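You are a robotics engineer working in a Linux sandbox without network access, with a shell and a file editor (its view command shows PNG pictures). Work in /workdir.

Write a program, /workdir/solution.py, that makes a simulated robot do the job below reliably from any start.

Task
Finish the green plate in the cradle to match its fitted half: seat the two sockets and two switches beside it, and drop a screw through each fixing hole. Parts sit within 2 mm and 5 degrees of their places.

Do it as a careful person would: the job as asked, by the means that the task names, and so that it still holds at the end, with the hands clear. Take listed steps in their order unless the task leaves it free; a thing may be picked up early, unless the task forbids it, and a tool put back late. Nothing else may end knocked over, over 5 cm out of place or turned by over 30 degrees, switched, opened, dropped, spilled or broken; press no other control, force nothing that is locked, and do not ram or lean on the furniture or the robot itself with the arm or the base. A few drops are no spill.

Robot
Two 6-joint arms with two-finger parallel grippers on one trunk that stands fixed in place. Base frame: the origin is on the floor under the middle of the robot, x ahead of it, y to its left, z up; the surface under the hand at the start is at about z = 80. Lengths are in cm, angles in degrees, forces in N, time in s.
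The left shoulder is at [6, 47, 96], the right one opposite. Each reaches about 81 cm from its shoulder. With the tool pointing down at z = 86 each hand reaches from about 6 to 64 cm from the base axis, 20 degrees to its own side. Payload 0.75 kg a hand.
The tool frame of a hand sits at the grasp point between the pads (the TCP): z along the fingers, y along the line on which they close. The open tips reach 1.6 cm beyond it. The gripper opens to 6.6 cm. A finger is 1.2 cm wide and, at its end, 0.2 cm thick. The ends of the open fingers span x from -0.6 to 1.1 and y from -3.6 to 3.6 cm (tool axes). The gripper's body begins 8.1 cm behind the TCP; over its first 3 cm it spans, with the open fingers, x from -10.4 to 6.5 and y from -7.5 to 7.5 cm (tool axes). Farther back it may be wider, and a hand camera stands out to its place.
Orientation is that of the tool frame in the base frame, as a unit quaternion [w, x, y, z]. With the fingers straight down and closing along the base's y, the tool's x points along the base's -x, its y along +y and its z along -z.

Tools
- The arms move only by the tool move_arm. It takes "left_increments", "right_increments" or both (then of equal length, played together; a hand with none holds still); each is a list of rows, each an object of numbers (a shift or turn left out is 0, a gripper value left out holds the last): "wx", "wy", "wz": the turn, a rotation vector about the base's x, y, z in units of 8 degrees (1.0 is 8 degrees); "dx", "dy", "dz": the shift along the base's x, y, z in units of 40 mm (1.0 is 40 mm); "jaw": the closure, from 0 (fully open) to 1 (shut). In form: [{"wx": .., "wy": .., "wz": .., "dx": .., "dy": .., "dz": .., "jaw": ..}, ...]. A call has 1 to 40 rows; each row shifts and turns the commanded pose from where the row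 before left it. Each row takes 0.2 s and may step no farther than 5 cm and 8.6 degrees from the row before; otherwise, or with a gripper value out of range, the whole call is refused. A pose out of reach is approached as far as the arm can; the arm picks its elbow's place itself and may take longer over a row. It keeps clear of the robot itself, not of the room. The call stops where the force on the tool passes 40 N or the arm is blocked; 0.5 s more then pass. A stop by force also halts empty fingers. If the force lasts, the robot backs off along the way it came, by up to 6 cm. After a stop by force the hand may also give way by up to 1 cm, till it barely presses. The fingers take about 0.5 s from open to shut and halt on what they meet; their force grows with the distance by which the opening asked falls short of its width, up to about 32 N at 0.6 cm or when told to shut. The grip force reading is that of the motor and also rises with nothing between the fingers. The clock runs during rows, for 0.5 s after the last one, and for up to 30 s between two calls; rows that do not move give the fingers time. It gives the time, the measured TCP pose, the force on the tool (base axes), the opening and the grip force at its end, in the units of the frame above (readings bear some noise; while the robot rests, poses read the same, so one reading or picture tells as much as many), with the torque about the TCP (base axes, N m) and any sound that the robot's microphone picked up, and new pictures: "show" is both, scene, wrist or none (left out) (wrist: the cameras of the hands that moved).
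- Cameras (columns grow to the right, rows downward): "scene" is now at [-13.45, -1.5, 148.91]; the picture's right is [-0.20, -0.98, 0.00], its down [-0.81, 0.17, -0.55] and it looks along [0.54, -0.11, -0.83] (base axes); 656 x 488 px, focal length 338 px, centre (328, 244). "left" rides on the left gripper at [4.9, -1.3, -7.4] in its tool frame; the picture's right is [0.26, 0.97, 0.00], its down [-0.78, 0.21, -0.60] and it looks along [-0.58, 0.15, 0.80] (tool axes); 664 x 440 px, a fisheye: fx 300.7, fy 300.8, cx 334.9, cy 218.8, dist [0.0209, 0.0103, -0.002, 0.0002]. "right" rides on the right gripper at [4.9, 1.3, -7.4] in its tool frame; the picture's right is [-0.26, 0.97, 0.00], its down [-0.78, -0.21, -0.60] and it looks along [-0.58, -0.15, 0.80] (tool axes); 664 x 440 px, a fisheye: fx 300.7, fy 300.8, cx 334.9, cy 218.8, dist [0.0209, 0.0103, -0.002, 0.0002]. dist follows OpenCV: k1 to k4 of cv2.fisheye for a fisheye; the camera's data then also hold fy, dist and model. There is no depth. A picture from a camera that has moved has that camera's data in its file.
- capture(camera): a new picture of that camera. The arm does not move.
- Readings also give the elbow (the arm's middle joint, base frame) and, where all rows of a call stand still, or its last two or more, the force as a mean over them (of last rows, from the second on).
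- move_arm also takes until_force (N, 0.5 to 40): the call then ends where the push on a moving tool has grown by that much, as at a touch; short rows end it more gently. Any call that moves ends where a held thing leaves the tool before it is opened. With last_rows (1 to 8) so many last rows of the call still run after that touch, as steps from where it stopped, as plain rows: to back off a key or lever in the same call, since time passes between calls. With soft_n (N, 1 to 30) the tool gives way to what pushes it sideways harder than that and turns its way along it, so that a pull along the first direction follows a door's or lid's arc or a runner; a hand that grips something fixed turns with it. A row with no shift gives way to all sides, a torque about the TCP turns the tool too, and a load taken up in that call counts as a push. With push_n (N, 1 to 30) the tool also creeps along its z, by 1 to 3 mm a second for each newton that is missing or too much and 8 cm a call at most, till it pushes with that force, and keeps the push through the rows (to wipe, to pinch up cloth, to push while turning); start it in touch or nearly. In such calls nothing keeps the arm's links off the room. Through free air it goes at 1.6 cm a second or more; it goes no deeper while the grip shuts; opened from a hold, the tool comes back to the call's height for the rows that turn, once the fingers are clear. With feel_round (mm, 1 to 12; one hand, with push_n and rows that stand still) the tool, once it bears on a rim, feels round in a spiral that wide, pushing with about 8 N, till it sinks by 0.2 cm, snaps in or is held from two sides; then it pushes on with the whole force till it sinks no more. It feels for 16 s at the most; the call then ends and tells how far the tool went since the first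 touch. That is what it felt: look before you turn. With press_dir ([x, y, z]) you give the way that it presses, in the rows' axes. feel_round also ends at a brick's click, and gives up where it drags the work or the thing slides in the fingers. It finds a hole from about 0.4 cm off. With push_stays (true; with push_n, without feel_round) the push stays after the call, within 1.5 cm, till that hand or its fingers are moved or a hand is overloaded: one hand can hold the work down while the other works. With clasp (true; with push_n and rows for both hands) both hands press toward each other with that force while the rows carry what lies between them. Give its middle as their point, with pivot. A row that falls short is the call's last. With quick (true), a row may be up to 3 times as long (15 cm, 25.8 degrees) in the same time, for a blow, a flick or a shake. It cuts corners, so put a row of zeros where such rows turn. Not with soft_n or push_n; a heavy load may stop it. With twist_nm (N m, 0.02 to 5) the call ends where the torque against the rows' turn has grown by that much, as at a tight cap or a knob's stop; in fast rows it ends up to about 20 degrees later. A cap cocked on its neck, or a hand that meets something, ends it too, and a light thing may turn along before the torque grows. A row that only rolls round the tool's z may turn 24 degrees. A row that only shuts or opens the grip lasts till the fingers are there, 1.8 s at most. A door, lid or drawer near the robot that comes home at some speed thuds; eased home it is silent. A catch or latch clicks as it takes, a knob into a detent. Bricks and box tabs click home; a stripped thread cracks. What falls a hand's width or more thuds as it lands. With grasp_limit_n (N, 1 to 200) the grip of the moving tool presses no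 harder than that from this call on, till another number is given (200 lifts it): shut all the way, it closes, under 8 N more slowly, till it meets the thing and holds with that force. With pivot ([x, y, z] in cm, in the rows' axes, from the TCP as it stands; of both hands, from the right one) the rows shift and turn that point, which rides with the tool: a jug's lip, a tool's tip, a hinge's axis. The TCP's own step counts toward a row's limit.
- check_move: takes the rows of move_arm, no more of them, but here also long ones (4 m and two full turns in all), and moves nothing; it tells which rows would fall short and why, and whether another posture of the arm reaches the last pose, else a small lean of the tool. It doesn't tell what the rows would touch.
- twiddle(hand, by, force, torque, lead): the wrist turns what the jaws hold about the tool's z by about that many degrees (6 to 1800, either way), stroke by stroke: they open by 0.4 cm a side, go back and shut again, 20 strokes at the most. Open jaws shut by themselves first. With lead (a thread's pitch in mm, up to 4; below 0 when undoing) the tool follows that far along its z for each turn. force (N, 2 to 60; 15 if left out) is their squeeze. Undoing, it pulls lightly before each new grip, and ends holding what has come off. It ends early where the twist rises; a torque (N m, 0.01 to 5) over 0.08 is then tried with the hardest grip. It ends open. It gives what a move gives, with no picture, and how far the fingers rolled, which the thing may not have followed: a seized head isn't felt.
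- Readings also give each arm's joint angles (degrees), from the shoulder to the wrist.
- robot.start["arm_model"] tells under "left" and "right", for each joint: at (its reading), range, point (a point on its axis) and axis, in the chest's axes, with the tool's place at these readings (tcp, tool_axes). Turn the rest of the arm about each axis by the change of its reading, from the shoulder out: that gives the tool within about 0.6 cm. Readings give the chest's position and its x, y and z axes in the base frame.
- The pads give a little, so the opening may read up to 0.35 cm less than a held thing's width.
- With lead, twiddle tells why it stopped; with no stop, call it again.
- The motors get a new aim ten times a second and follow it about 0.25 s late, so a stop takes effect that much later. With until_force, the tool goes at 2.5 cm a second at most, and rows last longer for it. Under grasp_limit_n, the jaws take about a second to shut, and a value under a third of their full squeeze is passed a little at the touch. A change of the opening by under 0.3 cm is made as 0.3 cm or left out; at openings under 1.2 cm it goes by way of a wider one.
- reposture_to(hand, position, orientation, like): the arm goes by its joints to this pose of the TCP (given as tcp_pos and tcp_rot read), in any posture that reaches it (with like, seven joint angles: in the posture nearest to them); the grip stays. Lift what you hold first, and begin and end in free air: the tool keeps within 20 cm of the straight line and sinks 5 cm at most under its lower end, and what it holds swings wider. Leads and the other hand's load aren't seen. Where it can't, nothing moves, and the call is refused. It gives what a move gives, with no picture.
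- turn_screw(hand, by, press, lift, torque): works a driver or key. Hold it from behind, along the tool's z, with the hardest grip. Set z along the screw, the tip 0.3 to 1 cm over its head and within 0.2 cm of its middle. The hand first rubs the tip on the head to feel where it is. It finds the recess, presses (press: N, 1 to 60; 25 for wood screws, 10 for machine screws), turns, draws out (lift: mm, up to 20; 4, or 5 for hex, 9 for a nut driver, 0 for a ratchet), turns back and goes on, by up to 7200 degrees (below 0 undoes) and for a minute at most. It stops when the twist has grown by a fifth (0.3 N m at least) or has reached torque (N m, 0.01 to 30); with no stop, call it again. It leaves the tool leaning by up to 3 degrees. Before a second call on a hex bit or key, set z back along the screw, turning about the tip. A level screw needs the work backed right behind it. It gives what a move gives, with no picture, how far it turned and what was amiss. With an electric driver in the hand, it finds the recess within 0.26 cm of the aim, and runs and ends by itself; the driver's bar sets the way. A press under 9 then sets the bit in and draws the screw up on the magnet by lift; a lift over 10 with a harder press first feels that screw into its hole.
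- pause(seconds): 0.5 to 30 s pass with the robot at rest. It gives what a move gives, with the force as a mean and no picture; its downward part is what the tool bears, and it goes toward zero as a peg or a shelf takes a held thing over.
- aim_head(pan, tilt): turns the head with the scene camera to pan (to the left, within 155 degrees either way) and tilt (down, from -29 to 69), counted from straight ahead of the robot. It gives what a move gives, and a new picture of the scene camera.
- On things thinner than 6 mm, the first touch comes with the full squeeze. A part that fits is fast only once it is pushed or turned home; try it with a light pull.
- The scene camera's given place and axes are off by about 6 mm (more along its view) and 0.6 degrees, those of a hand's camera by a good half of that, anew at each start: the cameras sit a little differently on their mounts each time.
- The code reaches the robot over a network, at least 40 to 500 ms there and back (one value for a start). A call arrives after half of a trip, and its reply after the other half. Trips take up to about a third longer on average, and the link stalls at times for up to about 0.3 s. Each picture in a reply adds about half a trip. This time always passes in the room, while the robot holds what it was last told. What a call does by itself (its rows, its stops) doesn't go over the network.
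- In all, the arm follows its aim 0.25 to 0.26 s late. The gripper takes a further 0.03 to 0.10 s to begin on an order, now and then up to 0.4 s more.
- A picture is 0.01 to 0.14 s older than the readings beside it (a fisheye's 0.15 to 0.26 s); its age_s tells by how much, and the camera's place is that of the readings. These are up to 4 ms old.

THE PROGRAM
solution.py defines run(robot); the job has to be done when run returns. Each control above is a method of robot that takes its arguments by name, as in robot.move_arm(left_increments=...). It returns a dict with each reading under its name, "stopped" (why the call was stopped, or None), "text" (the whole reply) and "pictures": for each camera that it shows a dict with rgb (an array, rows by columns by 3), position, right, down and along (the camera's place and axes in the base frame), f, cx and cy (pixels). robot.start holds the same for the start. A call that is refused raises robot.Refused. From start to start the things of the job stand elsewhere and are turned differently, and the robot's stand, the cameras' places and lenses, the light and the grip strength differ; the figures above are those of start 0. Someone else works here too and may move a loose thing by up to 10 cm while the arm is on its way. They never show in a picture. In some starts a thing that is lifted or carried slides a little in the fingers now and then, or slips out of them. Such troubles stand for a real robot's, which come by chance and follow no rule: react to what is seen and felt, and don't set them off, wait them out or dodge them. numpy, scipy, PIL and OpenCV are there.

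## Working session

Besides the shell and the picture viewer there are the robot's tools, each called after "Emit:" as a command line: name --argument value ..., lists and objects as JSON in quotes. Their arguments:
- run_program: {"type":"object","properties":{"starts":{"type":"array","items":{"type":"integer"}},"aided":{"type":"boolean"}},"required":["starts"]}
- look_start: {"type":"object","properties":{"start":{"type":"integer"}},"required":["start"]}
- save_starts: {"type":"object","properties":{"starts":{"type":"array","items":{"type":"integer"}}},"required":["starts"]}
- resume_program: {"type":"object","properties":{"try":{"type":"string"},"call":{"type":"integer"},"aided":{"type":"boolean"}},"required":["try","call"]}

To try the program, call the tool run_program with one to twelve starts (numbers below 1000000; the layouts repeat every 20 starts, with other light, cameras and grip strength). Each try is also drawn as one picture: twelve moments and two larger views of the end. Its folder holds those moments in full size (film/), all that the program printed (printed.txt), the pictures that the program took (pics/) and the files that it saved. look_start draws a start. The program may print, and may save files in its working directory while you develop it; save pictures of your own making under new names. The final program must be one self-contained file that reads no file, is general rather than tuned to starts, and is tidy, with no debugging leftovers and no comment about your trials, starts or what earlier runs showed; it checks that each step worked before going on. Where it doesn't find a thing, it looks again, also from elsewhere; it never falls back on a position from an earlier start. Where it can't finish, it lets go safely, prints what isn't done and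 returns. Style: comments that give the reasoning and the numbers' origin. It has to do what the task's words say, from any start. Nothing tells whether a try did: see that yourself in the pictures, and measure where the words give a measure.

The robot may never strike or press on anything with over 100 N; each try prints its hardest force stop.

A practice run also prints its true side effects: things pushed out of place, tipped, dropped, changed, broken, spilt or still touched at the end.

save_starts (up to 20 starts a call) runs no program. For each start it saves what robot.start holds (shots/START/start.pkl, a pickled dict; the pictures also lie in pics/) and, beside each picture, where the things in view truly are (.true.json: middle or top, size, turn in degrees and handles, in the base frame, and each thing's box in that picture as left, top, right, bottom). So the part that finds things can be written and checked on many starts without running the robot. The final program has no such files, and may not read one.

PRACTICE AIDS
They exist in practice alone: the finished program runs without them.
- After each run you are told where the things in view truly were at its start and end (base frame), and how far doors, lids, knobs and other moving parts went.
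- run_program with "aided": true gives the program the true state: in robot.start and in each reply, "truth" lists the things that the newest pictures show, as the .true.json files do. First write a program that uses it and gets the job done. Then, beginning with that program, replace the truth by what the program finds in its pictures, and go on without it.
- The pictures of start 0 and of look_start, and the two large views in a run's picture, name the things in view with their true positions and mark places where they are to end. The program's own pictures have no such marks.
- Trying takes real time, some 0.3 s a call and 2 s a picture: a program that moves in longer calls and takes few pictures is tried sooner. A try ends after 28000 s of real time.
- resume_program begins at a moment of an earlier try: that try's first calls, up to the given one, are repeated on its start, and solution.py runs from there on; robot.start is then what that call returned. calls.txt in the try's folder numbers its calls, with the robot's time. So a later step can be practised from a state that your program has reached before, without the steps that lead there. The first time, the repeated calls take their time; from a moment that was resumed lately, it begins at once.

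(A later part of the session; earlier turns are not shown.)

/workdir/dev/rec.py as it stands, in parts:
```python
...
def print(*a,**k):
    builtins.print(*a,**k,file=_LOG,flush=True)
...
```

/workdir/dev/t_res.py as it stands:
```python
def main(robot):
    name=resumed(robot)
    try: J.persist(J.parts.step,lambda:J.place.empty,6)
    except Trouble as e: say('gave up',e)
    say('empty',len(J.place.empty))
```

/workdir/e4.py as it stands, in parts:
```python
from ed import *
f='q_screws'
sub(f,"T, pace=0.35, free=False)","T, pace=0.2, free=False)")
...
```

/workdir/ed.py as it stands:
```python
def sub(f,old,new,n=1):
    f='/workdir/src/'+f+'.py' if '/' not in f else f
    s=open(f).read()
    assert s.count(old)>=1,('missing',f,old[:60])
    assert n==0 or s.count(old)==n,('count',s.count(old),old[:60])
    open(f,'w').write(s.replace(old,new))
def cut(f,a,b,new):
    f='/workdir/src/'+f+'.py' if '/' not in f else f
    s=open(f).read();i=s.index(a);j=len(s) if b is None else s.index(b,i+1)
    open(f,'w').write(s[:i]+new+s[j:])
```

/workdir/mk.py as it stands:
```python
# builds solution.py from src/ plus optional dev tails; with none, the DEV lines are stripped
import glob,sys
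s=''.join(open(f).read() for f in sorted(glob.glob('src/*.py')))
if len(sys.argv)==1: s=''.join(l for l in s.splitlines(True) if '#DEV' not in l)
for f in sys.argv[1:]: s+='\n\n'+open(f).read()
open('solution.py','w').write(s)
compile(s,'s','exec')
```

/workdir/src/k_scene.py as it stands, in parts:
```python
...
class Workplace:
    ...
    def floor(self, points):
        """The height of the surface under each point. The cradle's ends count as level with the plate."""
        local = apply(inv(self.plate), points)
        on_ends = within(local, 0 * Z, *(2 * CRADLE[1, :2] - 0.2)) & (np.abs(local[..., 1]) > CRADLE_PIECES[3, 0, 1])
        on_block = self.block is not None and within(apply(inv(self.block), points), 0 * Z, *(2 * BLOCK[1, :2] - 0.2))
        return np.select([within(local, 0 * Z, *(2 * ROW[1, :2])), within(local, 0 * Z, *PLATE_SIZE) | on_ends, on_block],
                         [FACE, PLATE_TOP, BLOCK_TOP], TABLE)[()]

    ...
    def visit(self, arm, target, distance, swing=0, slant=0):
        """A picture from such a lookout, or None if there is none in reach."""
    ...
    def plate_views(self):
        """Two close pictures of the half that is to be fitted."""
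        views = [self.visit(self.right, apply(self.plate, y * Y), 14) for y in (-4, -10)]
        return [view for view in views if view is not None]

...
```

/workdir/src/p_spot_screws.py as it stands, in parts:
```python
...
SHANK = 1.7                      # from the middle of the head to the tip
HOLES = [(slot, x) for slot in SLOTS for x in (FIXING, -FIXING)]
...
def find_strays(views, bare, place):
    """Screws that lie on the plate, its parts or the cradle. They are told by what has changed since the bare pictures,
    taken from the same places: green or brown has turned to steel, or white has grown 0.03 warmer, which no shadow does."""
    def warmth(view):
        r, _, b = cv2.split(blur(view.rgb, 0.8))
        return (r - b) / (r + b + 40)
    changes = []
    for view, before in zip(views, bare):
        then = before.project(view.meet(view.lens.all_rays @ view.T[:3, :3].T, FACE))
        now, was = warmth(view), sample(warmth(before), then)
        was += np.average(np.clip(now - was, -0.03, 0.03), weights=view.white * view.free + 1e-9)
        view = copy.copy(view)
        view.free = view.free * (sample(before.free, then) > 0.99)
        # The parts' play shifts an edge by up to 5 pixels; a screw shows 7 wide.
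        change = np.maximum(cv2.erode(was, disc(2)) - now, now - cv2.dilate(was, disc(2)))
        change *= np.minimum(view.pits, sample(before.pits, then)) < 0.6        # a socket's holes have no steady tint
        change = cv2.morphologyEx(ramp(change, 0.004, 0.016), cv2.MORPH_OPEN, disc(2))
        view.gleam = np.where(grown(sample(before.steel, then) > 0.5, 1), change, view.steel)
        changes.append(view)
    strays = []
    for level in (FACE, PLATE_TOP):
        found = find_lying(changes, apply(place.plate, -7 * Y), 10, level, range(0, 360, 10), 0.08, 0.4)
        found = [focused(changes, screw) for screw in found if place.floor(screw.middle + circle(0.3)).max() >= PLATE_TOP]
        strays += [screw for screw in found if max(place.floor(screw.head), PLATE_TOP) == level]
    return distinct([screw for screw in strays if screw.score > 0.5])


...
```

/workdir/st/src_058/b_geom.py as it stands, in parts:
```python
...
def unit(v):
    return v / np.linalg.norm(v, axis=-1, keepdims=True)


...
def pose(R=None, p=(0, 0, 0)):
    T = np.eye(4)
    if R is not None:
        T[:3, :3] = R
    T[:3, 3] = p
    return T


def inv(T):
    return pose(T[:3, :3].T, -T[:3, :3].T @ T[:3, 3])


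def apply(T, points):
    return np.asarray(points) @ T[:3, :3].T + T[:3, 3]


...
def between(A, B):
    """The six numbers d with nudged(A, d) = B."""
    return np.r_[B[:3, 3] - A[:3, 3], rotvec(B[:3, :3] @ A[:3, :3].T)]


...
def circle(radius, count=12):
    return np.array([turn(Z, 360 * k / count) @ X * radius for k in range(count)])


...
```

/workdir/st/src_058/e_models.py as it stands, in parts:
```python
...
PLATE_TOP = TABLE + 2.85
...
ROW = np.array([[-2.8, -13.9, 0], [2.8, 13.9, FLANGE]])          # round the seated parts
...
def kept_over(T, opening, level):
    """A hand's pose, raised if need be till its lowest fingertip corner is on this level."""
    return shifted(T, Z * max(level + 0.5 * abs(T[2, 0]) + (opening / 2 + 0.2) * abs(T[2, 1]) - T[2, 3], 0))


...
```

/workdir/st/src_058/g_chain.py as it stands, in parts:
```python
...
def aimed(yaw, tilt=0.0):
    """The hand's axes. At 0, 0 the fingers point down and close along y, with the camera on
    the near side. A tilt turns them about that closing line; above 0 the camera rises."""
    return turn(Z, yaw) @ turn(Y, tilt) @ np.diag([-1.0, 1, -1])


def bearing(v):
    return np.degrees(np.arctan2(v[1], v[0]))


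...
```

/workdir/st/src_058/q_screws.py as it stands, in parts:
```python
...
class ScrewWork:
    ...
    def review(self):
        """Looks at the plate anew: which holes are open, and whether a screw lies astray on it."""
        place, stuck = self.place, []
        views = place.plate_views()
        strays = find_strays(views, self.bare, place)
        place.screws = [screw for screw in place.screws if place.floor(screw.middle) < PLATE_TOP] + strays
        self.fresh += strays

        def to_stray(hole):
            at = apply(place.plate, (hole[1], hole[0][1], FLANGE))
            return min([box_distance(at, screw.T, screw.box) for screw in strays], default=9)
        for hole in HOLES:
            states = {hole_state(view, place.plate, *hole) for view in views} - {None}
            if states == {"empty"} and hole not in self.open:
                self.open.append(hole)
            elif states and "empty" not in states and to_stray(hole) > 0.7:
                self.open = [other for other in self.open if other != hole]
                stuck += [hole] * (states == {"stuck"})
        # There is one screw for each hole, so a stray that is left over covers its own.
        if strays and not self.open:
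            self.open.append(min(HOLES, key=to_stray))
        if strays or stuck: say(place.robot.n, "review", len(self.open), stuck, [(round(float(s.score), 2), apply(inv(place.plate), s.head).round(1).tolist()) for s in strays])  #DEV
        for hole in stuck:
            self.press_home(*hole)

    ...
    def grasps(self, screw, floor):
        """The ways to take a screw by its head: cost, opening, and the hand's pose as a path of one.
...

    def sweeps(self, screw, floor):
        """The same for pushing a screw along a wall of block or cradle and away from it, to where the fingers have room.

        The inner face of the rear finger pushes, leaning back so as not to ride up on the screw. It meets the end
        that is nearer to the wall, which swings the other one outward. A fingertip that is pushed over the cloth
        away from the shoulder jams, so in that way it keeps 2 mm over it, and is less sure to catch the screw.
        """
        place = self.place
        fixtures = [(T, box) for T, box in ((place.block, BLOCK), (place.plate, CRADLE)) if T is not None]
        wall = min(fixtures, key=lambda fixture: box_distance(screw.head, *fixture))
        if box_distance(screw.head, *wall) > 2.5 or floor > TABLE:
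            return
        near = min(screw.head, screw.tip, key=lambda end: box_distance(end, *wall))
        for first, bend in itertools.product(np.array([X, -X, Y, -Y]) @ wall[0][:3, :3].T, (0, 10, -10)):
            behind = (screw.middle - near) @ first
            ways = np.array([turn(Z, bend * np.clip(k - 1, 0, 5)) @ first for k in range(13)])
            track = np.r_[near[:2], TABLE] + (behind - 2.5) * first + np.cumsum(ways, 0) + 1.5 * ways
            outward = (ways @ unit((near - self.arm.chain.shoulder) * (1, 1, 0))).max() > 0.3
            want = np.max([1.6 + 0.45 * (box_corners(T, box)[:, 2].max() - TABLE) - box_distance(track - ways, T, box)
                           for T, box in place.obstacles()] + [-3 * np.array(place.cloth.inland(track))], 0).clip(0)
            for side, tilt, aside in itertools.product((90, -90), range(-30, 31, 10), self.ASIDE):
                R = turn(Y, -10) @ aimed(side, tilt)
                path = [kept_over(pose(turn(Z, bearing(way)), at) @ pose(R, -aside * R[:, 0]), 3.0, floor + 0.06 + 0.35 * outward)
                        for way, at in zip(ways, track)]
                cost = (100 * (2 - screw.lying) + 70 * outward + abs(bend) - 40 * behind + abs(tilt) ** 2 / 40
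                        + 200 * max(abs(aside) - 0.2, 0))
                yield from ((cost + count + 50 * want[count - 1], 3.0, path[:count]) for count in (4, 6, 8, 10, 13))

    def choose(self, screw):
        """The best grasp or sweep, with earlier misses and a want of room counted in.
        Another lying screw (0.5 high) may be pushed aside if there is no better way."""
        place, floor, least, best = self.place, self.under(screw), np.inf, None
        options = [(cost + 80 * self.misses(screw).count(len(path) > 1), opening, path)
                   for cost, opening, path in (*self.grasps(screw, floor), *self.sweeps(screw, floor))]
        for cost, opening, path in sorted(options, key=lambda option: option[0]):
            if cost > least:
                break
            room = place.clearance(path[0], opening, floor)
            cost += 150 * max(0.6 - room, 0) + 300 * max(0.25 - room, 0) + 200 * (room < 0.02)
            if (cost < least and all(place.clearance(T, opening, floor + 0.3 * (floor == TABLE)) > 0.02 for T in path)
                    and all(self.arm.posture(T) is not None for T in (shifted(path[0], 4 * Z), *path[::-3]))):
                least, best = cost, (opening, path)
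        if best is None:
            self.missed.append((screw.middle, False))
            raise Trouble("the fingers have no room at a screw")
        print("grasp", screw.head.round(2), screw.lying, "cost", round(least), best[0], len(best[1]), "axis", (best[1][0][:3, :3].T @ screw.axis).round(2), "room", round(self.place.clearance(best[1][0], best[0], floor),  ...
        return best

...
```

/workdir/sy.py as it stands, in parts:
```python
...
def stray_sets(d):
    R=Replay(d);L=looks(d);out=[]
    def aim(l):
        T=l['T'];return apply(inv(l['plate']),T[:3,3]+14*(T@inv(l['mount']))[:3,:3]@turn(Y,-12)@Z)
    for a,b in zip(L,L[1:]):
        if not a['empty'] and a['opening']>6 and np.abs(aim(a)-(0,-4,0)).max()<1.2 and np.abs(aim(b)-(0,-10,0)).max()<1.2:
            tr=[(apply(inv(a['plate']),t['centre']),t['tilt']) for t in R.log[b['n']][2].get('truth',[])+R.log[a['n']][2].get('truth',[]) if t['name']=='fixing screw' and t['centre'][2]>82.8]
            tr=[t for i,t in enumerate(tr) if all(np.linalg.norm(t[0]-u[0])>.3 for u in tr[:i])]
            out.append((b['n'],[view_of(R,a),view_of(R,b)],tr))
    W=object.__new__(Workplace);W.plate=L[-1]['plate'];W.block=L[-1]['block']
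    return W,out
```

```bash
cd /workdir && sed -i 's/place.floor(screw.middle + circle(0.3)).max() >= PLATE_TOP/place.floor(screw.middle + circle(0.15)).max() >= PLATE_TOP/' src/p_spot_screws.py && cat > w6.py <<'E'
exec(open('sy.py').read())
_fl=find_lying
def find_lying(v,*a):
    r=_fl(v,*a)
    if a[1]>5: RAW.extend([(round(float(s.score),2),apply(inv(W.plate),s.middle).round(1).tolist()) for s in _fl(v,*a[:-1],.22) if W.floor(s.middle+circle(.15)).max()>=PLATE_TOP][:1])
    return r
for d in sys.argv[1:]:
  W,S=stray_sets(d);bare=S[0][1] if S else None
  for n,V,tr in S[1:]:
    RAW=[];f=find_strays(V,bare,W)
    if f or tr or RAW: print(d,n,[t[0].round(1).tolist() for t in tr],'->',[(round(float(s.score),2),apply(inv(W.plate),s.middle).round(1).tolist()) for s in f],max(RAW,default=''),flush=True)
    else: print('clean')
E
L=($(cd runs; ls -d 047* 052* 053* 054* 057*)); (python3 w6.py ${L[@]:0:19} > /tmp/a.txt 2>&1 & python3 w6.py ${L[@]:19} > /tmp/b.txt 2>&1; wait); cat /tmp/a.txt /tmp/b.txt | grep -c clean; cat /tmp/a.txt /tmp/b.txt | grep -v clean | cut -c1-200
```

```text
5
047_start161 508 [] -> [] (0.3, [-2.6, -7.5, 0.7])
047_start164 504 [] -> [] (0.23, [-1.9, -11.4, 0.2])
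047_start167 328 [] -> [] (0.25, [-2.6, -2.9, 0.7])
047_start167 338 [] -> [] (0.25, [-2.6, -2.9, 0.7])
047_start167 348 [] -> [] (0.24, [-2.6, -2.9, 0.7])
047_start167 368 [] -> [] (0.25, [-2.6, -2.9, 0.7])
047_start167 385 [] -> [] (0.23, [-2.6, -2.9, 0.7])
047_start167 395 [] -> [] (0.23, [-2.6, -2.9, 0.7])
047_start167 427 [] -> [] (0.3, [-2.7, -2.7, 0.2])
047_start167 444 [] -> [] (0.24, [-2.6, -2.9, 0.7])
047_start167 454 [] -> [] (0.24, [-2.6, -2.9, 0.7])
047_start167 486 [] -> [] (0.27, [-2.6, -2.9, 0.7])
047_start167 502 [] -> [] (0.28, [-2.6, -2.9, 0.7])
047_start167 512 [] -> [] (0.27, [-2.6, -2.9, 0.7])
047_start167 544 [] -> [] (0.29, [-2.7, -2.7, 0.2])
047_start169 368 [] -> [] (0.26, [-1.8, -5.7, 0.2])
047_start169 389 [] -> [] (0.25, [-2.6, -8.8, 0.7])
047_start169 493 [] -> [] (0.27, [-2.4, -12.4, 0.2])
047_start174 503 [] -> [] (0.46, [-0.4, 2.0, 0.7])
047_start178 577 [] -> [] (0.31, [-2.0, -7.6, 0.7])
052_start180 430 [] -> [] (0.23, [-1.6, -13.8, 0.7])
052_start182 414 [] -> [] (0.34, [2.8, -0.9, 0.2])
052_start182 563 [] -> [] (0.26, [-2.2, -12.4, 0.2])
052_start182 567 [] -> [] (0.27, [2.7, -1.4, 0.2])
052_start183 426 [] -> [] (0.25, [2.6, -7.8, 0.2])
052_start185 425 [] -> [] (0.28, [-2.7, -6.3, 0.2])
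052_start186 414 [] -> [] (0.41, [-2.7, -12.7, 0.7])
052_start186 485 [] -> [] (0.3, [-1.9, -2.8, 0.7])
052_start188 628 [] -> [] (0.27, [-1.7, -2.4, 0.7])
052_start193 393 [] -> [] (0.25, [-2.6, -6.4, 0.7])
053_start184 361 [] -> [] (0.27, [-2.7, -5.3, 0.7])
053_start184 529 [] -> [] (0.28, [-2.6, -12.2, 0.7])
053_start194 496 [] -> [] (0.23, [2.7, -11.3, 0.2])
053_start195 381 [] -> [] (0.29, [-2.2, -1.7, 0.2])
053_start196 385 [] -> [] (0.3, [-2.9, -1.0, 0.2])
053_start197 492 [] -> [] (0.35, [-0.5, -11.1, 0.7])
053_start197 543 [] -> [] (0.43, [-2.0, 1.0, 0.7])
053_start197 607 [] -> [] (0.38, [0.1, -4.4, 0.7])
053_start198 561 [] -> [] (0.3, [-2.6, -2.9, 0.7])
053_start198 582 [] -> [] (0.28, [-2.3, -8.2, 0.7])
053_start198 586 [] -> [] (0.27, [1.8, -2.2, 0.2])
054_start197 469 [] -> [] (0.37, [2.8, -5.9, 0.2])
054_start199 406 [] -> [] (0.23, [-2.5, -3.0, 0.7])
054_start281 591 [] -> [] (0.25, [-1.8, -2.5, 0.7])
054_start282 457 [] -> [] (0.26, [-2.3, -3.1, 0.7])
054_start283 386 [] -> [] (0.24, [-2.5, -3.0, 0.7])
054_start284 595 [] -> [] (0.36, [2.8, -0.9, 0.2])
054_start285 417 [] -> [] (0.25, [-2.3, -3.1, 0.7])
057_start1001 436 [] -> [] (0.31, [-2.8, -8.2, 0.7])
057_start1002 447 [] -> [] (0.31, [-2.7, -5.6, 0.2])
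057_start1002 604 [] -> [] (0.3, [-2.7, -5.6, 0.2])
057_start1009 426 [] -> [] (0.28, [-2.6, -2.9, 0.7])
057_start1009 481 [] -> [] (0.28, [-2.4, -6.4, 0.2])
057_start1009 569 [] -> [] (0.28, [-2.3, -6.5, 0.7])
057_start1009 624 [] -> [] (0.31, [-2.3, -12.2, 0.2])
057_start1013 444 [] -> [] (0.33, [-1.8, -14.0, 0.2])
057_start404 481 [] -> [] (0.28, [-2.3, -12.3, 0.7])
057_start405 319 [] -> [] (0.27, [-2.6, -5.3, 0.7])
057_start405 381 [] -> [] (0.3, [-2.3, -3.0, 0.7])
057_start405 452 [] -> [] (0.27, [-1.8, -2.0, 0.7])
```

```bash
cd /workdir && python3 - <<'E'
from ed import *
sub('p_spot_screws','apply(place.plate, -7 * Y), 10, level','apply(place.plate, -8 * Y), 8.7, level')
sub('k_scene','''        """Two close pictures of the half that is to be fitted."""
        views = [self.visit(self.right, apply(self.plate, y * Y), 14) for y in (-4, -10)]
''','''        """Close pictures of the half that is to be fitted, and of the cradle's end."""
        views = [self.visit(self.right, apply(self.plate, (x, y, 0)), 14) for x, y in ((0, -4), (0, -10), (-1.5, -14))]
''')
sub('q_screws','''        if strays and not self.open:
            self.open.append(min(HOLES, key=to_stray))
''','''        covered = min(HOLES, key=to_stray)
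        if not self.open and to_stray(covered) <= 0.7:
            self.open.append(covered)
''')
sub('q_screws','''    def sweeps(self, screw, floor):
''','''    def end_grasps(self, screw, floor):
        """The same for a screw on the plate's rim that lies too near the parts for a finger to get between.
        It is taken by its two ends, to be laid down where there is room."""
        if abs(floor - PLATE_TOP) > 0.1:
            return
        for side, skew, tilt, aside in itertools.product((90, -90), range(-24, 25, 6), (0, 10, -10), self.ASIDE):
            off_middle = abs(aside) + SHANK / 2 * np.radians(abs(skew))
            R = aimed(bearing(screw.axis) + side + skew, tilt)
            T = kept_over(pose(R, screw.middle - aside * R[:, 0] - Z), SHANK, floor + 0.06)
            if off_middle < 0.47:
                yield 80 + abs(skew) + abs(tilt) + 200 * max(off_middle - 0.2, 0), 3.0, [T]

    def sweeps(self, screw, floor):
''')
sub('q_screws','''                   for cost, opening, path in (*self.grasps(screw, floor), *self.sweeps(screw, floor))]
''','''                   for ways in (self.grasps, self.end_grasps, self.sweeps) for cost, opening, path in ways(screw, floor)]
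''')
E
grep -n "def choose" -A22 src/q_screws.py; sed -i 's/for a,b in zip(L,L\[1:\]):/for a,b,c in zip(L,L[1:],L[2:]+L[:1]):/; s/\[view_of(R,a),view_of(R,b)\]/[view_of(R,k) for k in [a,b]+[c]*int(np.abs(aim(c)-(-1.5,-14,0)).max()<1.2 if c["plate"] is not None else 0)]/' sy.py; python3 mk.py dev/rec.py dev/t_full.py dev/state.py dev/t_res.py dev/t_rim.py
```

```text
169:    def choose(self, screw):
170-        """The best grasp or sweep, with earlier misses and a want of room counted in.
171-        Another lying screw (0.5 high) may be pushed aside if there is no better way."""
172-        place, floor, least, best = self.place, self.under(screw), np.inf, None
173-        options = [(cost + 80 * self.misses(screw).count(len(path) > 1), opening, path)
174-                   for ways in (self.grasps, self.end_grasps, self.sweeps) for cost, opening, path in ways(screw, floor)]
175-        for cost, opening, path in sorted(options, key=lambda option: option[0]):
176-            if cost > least:
177-                break
178-            room = place.clearance(path[0], opening, floor)
179-            cost += 150 * max(0.6 - room, 0) + 300 * max(0.25 - room, 0) + 200 * (room < 0.02)
180-            if (cost < least and all(place.clearance(T, opening, floor + 0.3 * (floor == TABLE)) > 0.02 for T in path)
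181-                    and all(self.arm.posture(T) is not None for T in (shifted(path[0], 4 * Z), *path[::-3]))):
182-                least, best = cost, (opening, path)
183-        if best is None:
184-            self.missed.append((screw.middle, False))
185-            raise Trouble("the fingers have no room at a screw")
186-        print("grasp", screw.head.round(2), screw.lying, "cost", round(least), best[0], len(best[1]), "axis", (best[1][0][:3, :3].T @ screw.axis).round(2), "room", round(self.place.clearance(best[1][0], best[0], floor), 2))  #DEV
187-        return best
188-
189-    def straddle(self, screw, opening, path):
190-        """Brings the open fingers down round a screw and along the path, as a last close look sets it right."""
191-        place, arm = self.place, self.arm
```

Emit:
resume_program --try "057_start1011" --call 166 --aided true

```text
start 1011: the program ran to its end; ended at 1823 s after 601 calls; force stops 0; side effects: none; picture: runs/060_start1011/film.png
truly, at the start (base frame, cm): six amp socket middle [40.5, 1.6, 81.0], turned -103.0 degrees; fixing screw middle [24.6, -37.2, 80.9], turned -73.0 degrees; piano switch middle [26.6, 7.3, 81.2], turned 6.0 degrees; fixing screw middle [25.0, -51.1, 80.9], turned -12.0 degrees; piano switch middle [45.6, 14.8, 81.2], turned -120.0 degrees; fixing screw middle [43.4, -41.4, 80.2], turned -62.0 degrees; six amp socket middle [25.9, -3.1, 81.0], turned 54.0 degrees; half-fitted plate middle [37.8, -20.0, 82.4], turned -90.0 degrees
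truly, at the end (base frame, cm): six amp socket middle [37.9, -31.6, 82.3], turned -90.0 degrees; fixing screw middle [40.1, -22.4, 82.6], turned -117.0 degrees; fixing screw middle [40.1, -28.1, 82.6], turned -19.0 degrees; piano switch middle [37.9, -25.8, 82.5], turned 90.0 degrees; fixing screw middle [40.1, -25.8, 82.6], turned 139.0 degrees; fixing screw middle [35.6, -25.9, 82.6], turned 125.0 degrees; piano switch middle [37.9, -28.1, 82.5], turned -90.0 degrees; fixing screw middle [42.2, -50.5, 80.2], turned -73.0 degrees; fixing screw middle [39.0, -34.3, 83.1], turned -78.0 degrees; six amp socket middle [37.8, -22.3, 82.3], turned -90.0 degrees; fixing screw middle [35.5, -22.3, 82.6], turned -66.0 degrees; fixing screw middle [44.5, -48.4, 80.2], turned -162.0 degrees; half-fitted plate middle [37.8, -20.0, 82.4], turned -90.0 degrees; cover plate middle [56.8, -38.4, 80.1], turned 164.0 degrees; upturned back box middle [75.1, -7.6, 82.3], turned -143.0 degrees; fan regulator knob middle [79.5, -14.7, 86.4], turned to 0.0 degrees (shut 0.0, open 240.0)
truly, parts that move: fan regulator knob turns from 0 (shut) to 240 (open) degrees: 0 at the start, 0 to 0 on the way, 0 at the end; red fan regulator board second rocker turns from -8 (shut) to 8 (open) degrees: -8 at the start, -8 to -8 on the way, -8 at the end
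057_start1011_166 [-0.01  0.01 -0.03]
22 DROP
26 a screw is not down in its hole
38 review 8 [] [(0.66, [-1.7, -14.7, 0.3])]
  true [([-1.3, -14.6, 0.2], 85)]
44 the fingers missed a screw
59 review 8 [] [(0.66, [-0.7, -14.4, 0.3])]
  true [([-0.3, -14.2, 0.2], 85)]
65 the fingers missed a screw
80 review 8 [] [(0.65, [0.2, -14.1, 0.3])]
  true [([0.6, -13.9, 0.2], 85)]
80 the fingers have no room at a screw
92 review 8 [] [(0.64, [0.2, -14.1, 0.3])]
  true [([0.6, -13.9, 0.2], 85)]
92 the fingers have no room at a screw
104 review 8 [] [(0.63, [0.2, -14.1, 0.3])]
  true [([0.6, -13.9, 0.2], 85)]
104 the fingers have no room at a screw
116 review 8 [] [(0.64, [0.2, -14.1, 0.3])]
  true [([0.6, -13.9, 0.2], 85)]
116 the fingers have no room at a screw
128 review 8 [] [(0.63, [0.2, -14.1, 0.3])]
  true [([0.6, -13.9, 0.2], 85)]
128 the fingers have no room at a screw
140 review 8 [] [(0.64, [0.2, -14.1, 0.3])]
  true [([0.6, -13.9, 0.2], 85)]
187 DROP
191 a screw is not down in its hole
203 review 7 [] [(0.63, [0.1, -14.1, 0.3]), (0.6, [1.2, -15.8, 0.3])]
  true [([0.6, -13.9, 0.2], 85), ([1.6, -15.5, 0.3], 85)]
256 DROP
260 a screw is not down in its hole
272 review 6 [] [(0.65, [0.1, -14.1, 0.3]), (0.6, [0.2, -15.8, 0.3])]
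  true [([0.6, -15.5, 0.3], 85), ([0.6, -13.9, 0.2], 85)]
334 DROP
338 a screw is not down in its hole
350 review 5 [] [(0.66, [0.1, -14.1, 0.3]), (0.59, [-1.3, -14.5, 0.3])]
  true [([0.5, -13.9, 0.2], 85), ([-2.4, -14.5, 0.2], 85)]
359 the fingers missed a screw
374 review 5 [] [(0.64, [0.1, -14.1, 0.3]), (0.61, [-1.9, -14.4, 0.3])]
  true [([0.6, -13.9, 0.2], 85), ([-2.9, -14.3, 0.2], 85)]
381 the fingers missed a screw
397 review 5 [] [(0.7, [-2.4, -14.0, 0.3]), (0.64, [0.3, -14.8, 0.3])]
  true [([0.7, -14.4, 0.2], 85), ([-3.6, -13.8, 0.2], 89)]
478 DROP
482 a screw is not down in its hole
494 review 4 [] [(0.65, [0.3, -14.8, 0.3]), (0.63, [0.5, -15.4, 0.3])]
  true [([-0.5, -15.0, 0.2], 79), ([0.7, -14.4, 0.2], 85)]
560 review 3 [] [(0.62, [0.3, -14.8, 0.3])]
  true [([0.7, -14.4, 0.2], 85)]
566 the fingers missed a screw
581 review 3 [] [(0.64, [0.5, -14.6, 0.3])]
  true [([0.9, -14.2, 0.2], 85)]
593 the fingers missed a screw
gave up the fingers missed a screw
VERDICT (3, [(-2.3, -8.11, []), (2.3, -11.63, [])])
```

```bash
cd /workdir && cp st/final_058.py solution.py; grep -E "^grasp|gripped|seen" runs/060_start1011/log.txt | grep -A2 "83.13" | cut -c1-200; cat vp.py; cat rp.py; python3 rp.py 060_start1011 38 48
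```

```text
grasp [ 36.43 -34.69  83.13] True cost 161 3.0 1 axis [-0.09 -0.99  0.1 ] room 0.35
  seen 0.68 [-0.01  0.08  0.  ]
  gripped 0.02 [-0.23  0.97  0.16]
grasp [ 37.41 -34.42  83.13] True cost 193 3.0 1 axis [ 0.02 -1.    0.09] room 0.24
  seen 0.73 [-0.03  0.08  0.  ]
  gripped 0.02 [-0.42  0.9   0.17]
--
grasp [ 39.28 -35.89  83.13] True cost 41 1.25 1 axis [ 0.97 -0.    0.26] room 0.59
  seen 0.8 [-0.13  0.1   0.  ]
  gripped 1.2 [-0.31 -0.1  -0.15]
--
grasp [ 38.34 -35.87  83.13] True cost 53 1.25 1 axis [-1.   -0.    0.09] room 0.64
  seen 0.78 [0.08 0.1  0.  ]
  gripped 0.42 [0.31 0.21 0.04]
--
grasp [ 36.8  -34.53  83.13] True cost 137 3.0 1 axis [-0.12 -0.99  0.07] room 0.33
  seen 0.67 [ 0. -0.  0.]
  gripped 0.02 [0.2  0.47 0.2 ]
grasp [ 36.26 -34.44  83.13] True cost 203 3.0 1 axis [-0.22 -0.97  0.05] room 0.56
  seen 0.7 [ 0.   -0.03  0.  ]
  gripped 0.28 [0.25 0.6  0.21]
grasp [ 35.7  -34.06  83.13] True cost 157 3.0 1 axis [-0.31 -0.95  0.09] room 0.43
  seen 0.76 [ 0.   -0.06  0.  ]
  gripped 1.64 [ 0.18  0.76 -0.07]
--
grasp [ 38.67 -35.48  83.13] True cost 112 3.0 1 axis [ 0.09 -0.99  0.1 ] room 0.49
  seen 0.73 [-0.06 -0.    0.  ]
  gripped 1.62 [-0.07  0.87  0.  ]
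--
grasp [ 38.41 -34.81  83.13] True cost 603 1.25 1 axis [-0.91  0.    0.42] room 0.15
  seen 0.64 [0.16 0.07 0.  ]
  gripped 0.0 [0.07 0.   0.32]
# vp.py run n[:u,v,r] ... : shows pictures of calls
exec(open('lib.py').read())
I=[]
for a in sys.argv[1:]:
    if 'start' in a: R=Replay(a);continue
    n,*w=a.split(':');r=R.get(int(n));p=list(r['pictures'].values())[0]['rgb']
    u,v,rad=map(int,w[0].split(',')) if w else (332,220,260)
    I.append((p,(u,v),rad,n))
    print(n,[(t['name'][-6:],t['centre'],t['tilt']) for t in r.get('truth',[]) if t['name'] in('piano switch','six amp socket','fixing screw') and t['tilt']>3])
tiles(I,min(len(I),3),480)
exec(open('lib.py').read())
R=Replay(sys.argv[1]);S=(sys.argv+['right'])[4]
for n in range(int(sys.argv[2]),int(sys.argv[3])+1):
    k,kw,r=R.log[n]
    if k!='move_arm' or S+'_increments' not in kw: continue
    rows=kw[S+'_increments'];d=np.cumsum([[4*w[a] for a in('dx','dy','dz')] for w in rows],0)
    print(n,len(rows),'cmd',d[-1].round(2),'minz',d[:,2].min().round(2),r[S+'_tcp_pos'],r[S+'_force'],r[S+'_opening'],r[S+'_joint angles'][:4],(r['stopped'] or '')[:60])
39 22 cmd [-2.7  -0.66 -1.96] minz -2.34 [37.07, -34.67, 87.12] [0.2, 0.6, 1.8] 3.0 [14.4, 6.8, 0.0, 121.1] 
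41 8 cmd [ 0.04 -0.04 -1.14] minz -1.53 [37.09, -34.67, 85.87] [1.5, 0.8, -0.5] 3.0 [14.3, 8.0, 0.0, 122.6] 
42 7 cmd [ 0.   -0.02 -0.78] minz -1.16 [37.1, -34.69, 85.19] [3.1, 1.6, -1.3] 3.0 [14.3, 8.8, 0.0, 123.2] 
43 8 cmd [ 0.   -0.02 -0.55] minz -0.94 [37.05, -34.74, 84.92] [-5.3, -1.6, 3.5] 3.0 [14.2, 8.8, 0.0, 123.8] 
44 3 cmd [0. 0. 0.] minz 0.0 [37.19, -34.75, 85.03] [-4.0, -1.8, 3.9] 0.02 [14.2, 8.7, 0.0, 123.8] 
45 3 cmd [ 0.16 -0.09  0.48] minz 0.48 [37.14, -34.81, 85.03] [0.0, 0.7, 1.5] 0.02 [14.1, 8.7, 0.0, 123.7] 
46 3 cmd [0. 0. 0.] minz 0.0 [37.14, -34.81, 85.03] [-0.8, -0.3, -1.9] 1.22 [14.1, 8.7, 0.0, 123.7] 
47 10 cmd [-0.08 -0.04  2.6 ] minz 0.89 [37.08, -34.85, 87.56] [1.9, 1.6, -2.2] 1.22 [13.9, 5.5, 0.0, 121.9] 
48 17 cmd [0.68 4.63 1.23] minz 0.77 [37.81, -30.44, 88.75] [-1.8, -1.6, -1.8] 6.56 [36.1, 18.1, 0.0, 102.8] 
```

```bash
cd /workdir && python3 - <<'E'
from ed import *
cut('q_screws','    def end_grasps','    def sweeps','''    def end_grasps(self, screw, floor):
        """The same for a screw that lies along the plate's rim, too near the parts for a finger to get between. It is
        taken by its two ends, to be laid down elsewhere. The fingertips, 1 cm wide, just fit between parts and cradle."""
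        plate = self.place.plate
        side = apply(plate, np.clip(apply(inv(plate), screw.middle), *ROW) * (1, 1, 0))
        out = (screw.middle - side) * (1, 1, 0)
        if abs(floor - PLATE_TOP) < 0.1 and 0.01 < np.linalg.norm(out) < 1.25 and abs(unit(out) @ screw.axis) < 0.6:
            for yaw, gap in itertools.product((0, 180), (0.62, 0.7)):
                yield 1000 * (gap - 0.7), 3.0, [pose(aimed(bearing(out) + yaw), side + gap * unit(out) + 0.06 * Z)]

''')
E
python3 mk.py dev/rec.py dev/t_full.py dev/state.py dev/t_res.py dev/t_rim.py
```

```text
(no output)
```

Emit:
resume_program --try "057_start1011" --call 166 --aided true

```text
start 1011: the program ran to its end; ended at 1429 s after 433 calls; force stops 2, the hardest at 56 N; side effects: none; picture: runs/061_start1011/film.png
truly, at the start (base frame, cm): six amp socket middle [40.5, 1.6, 81.0], turned -103.0 degrees; fixing screw middle [24.6, -37.2, 80.9], turned -73.0 degrees; piano switch middle [26.6, 7.3, 81.2], turned 6.0 degrees; fixing screw middle [25.0, -51.1, 80.9], turned -12.0 degrees; piano switch middle [45.6, 14.8, 81.2], turned -120.0 degrees; fixing screw middle [43.4, -41.4, 80.2], turned -62.0 degrees; six amp socket middle [25.9, -3.1, 81.0], turned 54.0 degrees; half-fitted plate middle [37.8, -20.0, 82.4], turned -90.0 degrees
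truly, at the end (base frame, cm): six amp socket middle [37.8, -31.6, 83.3], turned -90.0 degrees; fixing screw middle [46.0, -47.9, 80.2], turned 92.0 degrees; fixing screw middle [40.1, -28.0, 82.6], turned 10.0 degrees; piano switch middle [37.8, -25.8, 82.5], turned 91.0 degrees; fixing screw middle [40.1, -25.8, 82.6], turned 139.0 degrees; fixing screw middle [35.5, -25.8, 82.6], turned 126.0 degrees; piano switch middle [37.8, -28.1, 82.5], turned -89.0 degrees; fixing screw middle [38.7, -35.8, 83.2], turned -89.0 degrees; fixing screw middle [40.1, -22.2, 82.6], turned -145.0 degrees; six amp socket middle [37.8, -22.2, 82.3], turned -90.0 degrees; fixing screw middle [35.5, -22.2, 82.6], turned -173.0 degrees; half-fitted plate middle [37.8, -20.0, 82.4], turned -90.0 degrees; cover plate middle [56.8, -38.4, 80.1], turned 164.0 degrees; upturned back box middle [75.1, -7.6, 82.3], turned -143.0 degrees; fan regulator knob middle [79.5, -14.7, 86.4], turned to 0.0 degrees (shut 0.0, open 240.0); cover plate middle [73.5, -43.2, 84.7], turned -127.0 degrees
truly, parts that move: fan regulator knob turns from 0 (shut) to 240 (open) degrees: 0 at the start, 0 to 0 on the way, 0 at the end; red fan regulator board second rocker turns from -8 (shut) to 8 (open) degrees: -8 at the start, -8 to -8 on the way, -8 at the end; red fan regulator board first rocker turns from -8 (shut) to 8 (open) degrees: -8 at the start, -8 to -8 on the way, -8 at the end
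057_start1011_166 [-0.01  0.01 -0.03]
22 DROP
26 a screw is not down in its hole
38 review 8 [] [(0.67, [-1.9, -14.9, 0.3])]
  true [([-1.4, -14.6, 0.2], 85)]
97 DROP
101 a screw is not down in its hole
113 review 7 [] [(0.55, [1.2, -14.1, 0.3])]
  true [([1.6, -14.3, 0.2], 85)]
122 there is no free side of the block to turn the screw against
177 DROP
181 a screw is not down in its hole
193 review 6 [] [(0.53, [0.3, -15.3, 0.3])]
  true [([0.7, -15.2, 0.3], 84)]
250 DROP
254 a screw is not down in its hole
266 review 5 [] [(0.64, [-1.2, -14.8, 0.3])]
  true [([-2.3, -14.9, 0.2], 84)]
329 DROP
333 a screw is not down in its hole
345 review 4 [] [(0.56, [0.7, -15.6, 0.3])]
  true [([-0.3, -15.1, 0.2], 79)]
401 DROP
405 a screw is not down in its hole
417 review 3 [] [(0.6, [1.7, -15.9, 0.3])]
  true [([0.6, -15.7, 0.3], 85)]
427 on the tool passed its limit at 47 N (the readings are from after the stop)
gave up the right arm stopped in row 5 (right hand): the force on the tool passed its limit at 56 N (the readings are from after the stop)
VERDICT (3, [(-2.3, -8.11, []), (2.3, -11.63, [])])
```

```bash
cd /workdir && cp st/final_058.py solution.py; grep -E "^grasp|gripped|seen" runs/061_start1011/log.txt | grep -A2 "83.13" | cut -c1-200
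```

```text
grasp [ 36.25 -34.9   83.13] True cost 55 3.0 1 axis [0.31 0.95 0.09] room 0.07
  seen 0.74 [-0.02 -0.07  0.  ]
  gripped 0.44 [ 0.59 -1.13 -0.09]
--
grasp [ 39.34 -34.21  83.13] True cost 55 3.0 1 axis [-0.44  0.89  0.09] room 0.07
  seen 0.69 [-0.08 -0.01  0.  ]
  gripped 0.42 [ 0.42 -0.98 -0.22]
--
grasp [ 38.4  -35.41  83.13] True cost 53 1.25 1 axis [-1.    0.    0.09] room 0.6
  seen 0.74 [0.09 0.03 0.  ]
  gripped 0.44 [0.23 0.04 0.03]
--
grasp [ 36.91 -34.87  83.13] True cost 55 3.0 1 axis [-0.07 -0.99  0.09] room 0.07
  seen 0.79 [-0.03 -0.07  0.  ]
  gripped 1.62 [-0.26  0.66 -0.08]
--
grasp [ 38.82 -35.66  83.13] True cost 33 1.6 1 axis [ 1.   -0.    0.09] room 0.62
  seen 0.75 [0.11 0.01 0.  ]
  gripped 0.42 [0.22 0.06 0.03]
--
grasp [ 39.79 -36.    83.13] True cost 20 1.6 1 axis [1.   0.   0.09] room 0.74
  seen 0.72 [0.07 0.07 0.  ]
  gripped 1.26 [ 0.19 -0.09 -0.22]
```

```bash
cd /workdir && python3 rp.py 061_start1011 418 431; tail -32 runs/061_start1011/log.txt | cut -c1-170 | head -20; python3 vp.py 061_start1011 419:310,130,130 420:310,130,130 431:310,130,180 433:310,130,180 2>&1 | tail -3 | cut -c1-200; grep -n "def release" -A12 src/h_arm.py; grep -n "def grip" -A10 src/h_arm.py;  grep -n "def travel" -A24 src/h_arm.py; grep -n "def glide" -A40 src/h_arm.py; tail -17 runs/061_start1011/calls.txt | tr '\n' ';'
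```

```text
418 16 cmd [ 0.17 -1.95 -2.09] minz -2.49 [39.93, -35.98, 86.87] [1.9, 1.8, -0.7] 3.0 [16.7, 10.9, 0.0, 114.8] 
420 8 cmd [ 0.07  0.02 -1.18] minz -1.58 [39.76, -36.05, 85.54] [-0.5, 1.3, -0.4] 1.6 [16.6, 12.5, 0.0, 115.6] 
421 5 cmd [0.06 0.01 0.03] minz -0.23 [39.71, -36.09, 85.52] [-2.9, 0.3, -2.0] 1.6 [16.6, 12.5, 0.0, 115.6] 
422 8 cmd [0.09 0.03 0.06] minz -0.35 [40.02, -36.01, 85.75] [1.3, 1.1, 0.2] 1.6 [16.6, 12.5, 0.0, 115.1] 
423 7 cmd [-0.02 -0.01 -0.85] minz -1.25 [39.97, -36.08, 84.99] [-0.3, -0.1, 1.0] 1.6 [16.6, 13.3, 0.0, 115.8] 
424 5 cmd [-0.01  0.   -0.05] minz -0.26 [39.83, -36.07, 84.83] [-6.8, -2.7, 0.9] 1.6 [16.6, 13.5, 0.0, 115.8] 
425 7 cmd [ 0.   -0.01 -0.55] minz -0.95 [40.02, -36.02, 84.52] [-4.5, -1.4, 1.7] 1.6 [16.6, 14.0, 0.0, 115.7] 
426 3 cmd [0. 0. 0.] minz 0.0 [40.04, -35.92, 84.53] [-0.3, 0.1, 2.2] 1.26 [16.7, 14.0, 0.0, 115.7] 
427 11 cmd [0.08 0.1  2.23] minz 0.92 [40.02, -35.9, 84.54] [0.0, -0.9, -2.6] 1.24 [16.9, 14.1, 0.0, 115.6] stopped in row 8 (right hand): the force on the tool passed 
428 11 cmd [0.46 0.11 2.76] minz 0.71 [40.03, -35.86, 84.56] [1.0, -0.2, -1.9] 1.24 [17.5, 14.9, 0.0, 114.2] stopped in row 5 (right hand): the force on the tool passed 
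430 18 cmd [1.57 9.22 5.19] minz 0.72 [41.57, -26.85, 89.54] [-7.1, -3.4, -1.1] 6.56 [28.6, 25.1, 0.0, 88.0] 
  state -5.85 -2.3 dot -0.13 width 0.6
  state -5.85 -2.3 dot -0.06 width 0.54
  state -8.11 2.3 dot -0.11 width 0.54
  state -8.11 2.3 dot -0.07 width 0.56
  state -8.11 -2.3 dot 0.68 width 0.32
  state -8.11 -2.3 dot 0.67 width 0.32
  state -8.11 -2.3 dot 0.57 width 0.34
  state -11.63 2.3 dot 0.61 width 0.32
  state -11.63 2.3 dot 0.64 width 0.34
  state -11.63 2.3 dot 0.6 width 0.32
  state -11.63 -2.3 dot 0.71 width 0.32
  state -11.63 -2.3 dot 0.72 width 0.32
===== 417 0 3
grasp [ 39.79 -36.    83.13] True cost 20 1.6 1 axis [1.   0.   0.09] room 0.74
   look 419 right True 64 0.98 [-0.02 -0.03 -0.02]
  seen 0.72 [0.07 0.07 0.  ]
   settle 0 [ 0.16 -0.08  0.09] -0.4
   settle 1 [ 0.22 -0.13  0.11] -2.0
   settle 2 [-0.09 -0.01 -0.12] 0.2
   settle 0 [-0.05 -0.07 -0.16] 1.0
    n,*w=a.split(':');r=R.get(int(n));p=list(r['pictures'].values())[0]['rgb']
                                        ~~~~~~~~~~~~~~~~~~~~~~~~~~~~^^^
IndexError: list index out of range
252:    def release(self, opening, rise=4):
253-        """Lets go without strain in the arm, which would else jump, and lifts the hand."""
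254-        self.follow([self.q], free=False)
255-        self.grip(opening)
256-        self.holds = None
257-        self.line(shifted(self.hand, rise * Z))
248:    def grip(self, opening, rows=3, **options):
249-        self.set_jaw(opening)
250-        self.send([self.command] * rows, **options)
251-
252-    def release(self, opening, rise=4):
253-        """Lets go without strain in the arm, which would else jump, and lifts the hand."""
254-        self.follow([self.q], free=False)
255-        self.grip(opening)
256-        self.holds = None
257-        self.line(shifted(self.hand, rise * Z))
227:    def travel(self, goal, floor):
228-        """Goes to a pose: up till the fingertips are at the floor height, across by the
229-        joints with the gripper's body over that height too, and down."""
230-        end = self.posture(goal)
231-        if end is None:
232-            raise Trouble(f"out of the {self.side} arm's reach")
233-
234-        def lifted(T):
235-            lowest = min(apply(T, [3.3 * Y, -3.3 * Y])[:, 2].min(), apply(T, self.BODY)[:, 2].min())
236-            return shifted(T, Z * max(0, floor - lowest))
237-        up, down = self.straight([lifted(self.hand)], self.q), self.straight([lifted(goal)], end)[::-1]
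238-        across = []
239-        for q in np.linspace(up[-1], down[0], int(np.abs(up[-1] - down[0]).max() / 0.1) + 2)[1:-1]:
240-            raised = self.solve(lifted(self.hand_at(q)), q)
241-            across.append(q if raised is None else raised)
242-        self.glide(up + across + down + [end])
243-
244-    def set_jaw(self, opening):
245-        """The fingers take this opening during the next move."""
246-        self.jaw = float(np.clip(1 - opening / self.WIDE, 0, 1))
247-
248-    def grip(self, opening, rows=3, **options):
249-        self.set_jaw(opening)
250-        self.send([self.command] * rows, **options)
251-
181:    def glide(self, postures, pace=3.0, free=True):
182-        """Passes through the postures at up to `pace` cm a row and eases into the last one:
183-        joints that arrive slowly come to rest nearest to where they should."""
184-        postures = np.array([self.q, *postures])
185-        poses = [self.chain.forward(q) for q in postures]
186-        moves = np.array([between(A, B) for A, B in zip(poses, poses[1:])])
187-        lengths = np.maximum(np.linalg.norm(moves[:, :3], axis=1), 25 * np.linalg.norm(moves[:, 3:], axis=1))
188-        marks = np.r_[0, np.cumsum(lengths + 1e-6)]
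189-        stations, step = [0.0], 0.25
190-        while stations[-1] < marks[-1]:
191-            step = min(pace, 2 * step, max(0.4 * (marks[-1] - stations[-1]), 0.1))
192-            stations.append(stations[-1] + step)
193-        self.follow(np.transpose([np.interp(stations[1:], marks, joint) for joint in postures.T]), free)
194-
195-    def straight(self, goals, q):
196-        """Postures along straight lines from q through these poses."""
197-        postures, start = [], self.hand_at(q)
198-        for goal in goals:
199-            move = between(start, goal)
200-            count = int(np.linalg.norm(move * [1, 1, 1, 15, 15, 15]) / 1.5) + 1
201-            for k in range(count):
202-                q = self.solve(nudged(start, move * (k + 1) / count), q)
203-                if q is None:
204-                    raise Trouble(f"out of the {self.side} arm's reach")
205-                postures.append(q)
206-            start = goal
207-        return postures
208-
209-    def line(self, *goals, pace=1.5, free=True):
210-        self.glide(self.straight(goals, self.q), pace, free)
211-
212-    def settle(self, goal, tolerance, back, tries=6):
213-        """Goes to a pose till the fingertips are within the tolerance (hand axes) of it. A joint
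214-        that has stopped does not start again by a hair, so every second try backs off first.
215-        In free air the upward force reads under 4 N; what a blocked arm has learnt is void."""
216-        lag = copy.copy(self.lag)
217-        for k in range(tries):
218-            self.line(*[shifted(goal, back)] * (k > 0 and k % 2 == 0), goal, pace=1.0)
219-            error = apply(inv(goal), self.hand[:3, 3])
220-            print("   settle", k, error.round(2), self.force[2])  #DEV
221-            if (np.abs(error) < tolerance).all():
583 1397.1 s capture;584 1402.1 s move_arm;585 1402.3 s capture;586 1405.0 s move_arm;587 1406.6 s move_arm;588 1408.8 s move_arm;589 1410.9 s move_arm;590 1412.5 s move_arm;591 1414.6 s move_arm;592 1416.1 s move_arm;593 1418.1 s move_arm;594 1419.8 s move_arm;595 1421.1 s aim_head;596 1425.6 s move_arm;597 1425.7 s capture;598 1428.9 s move_arm;599 1429.0 s capture;
```

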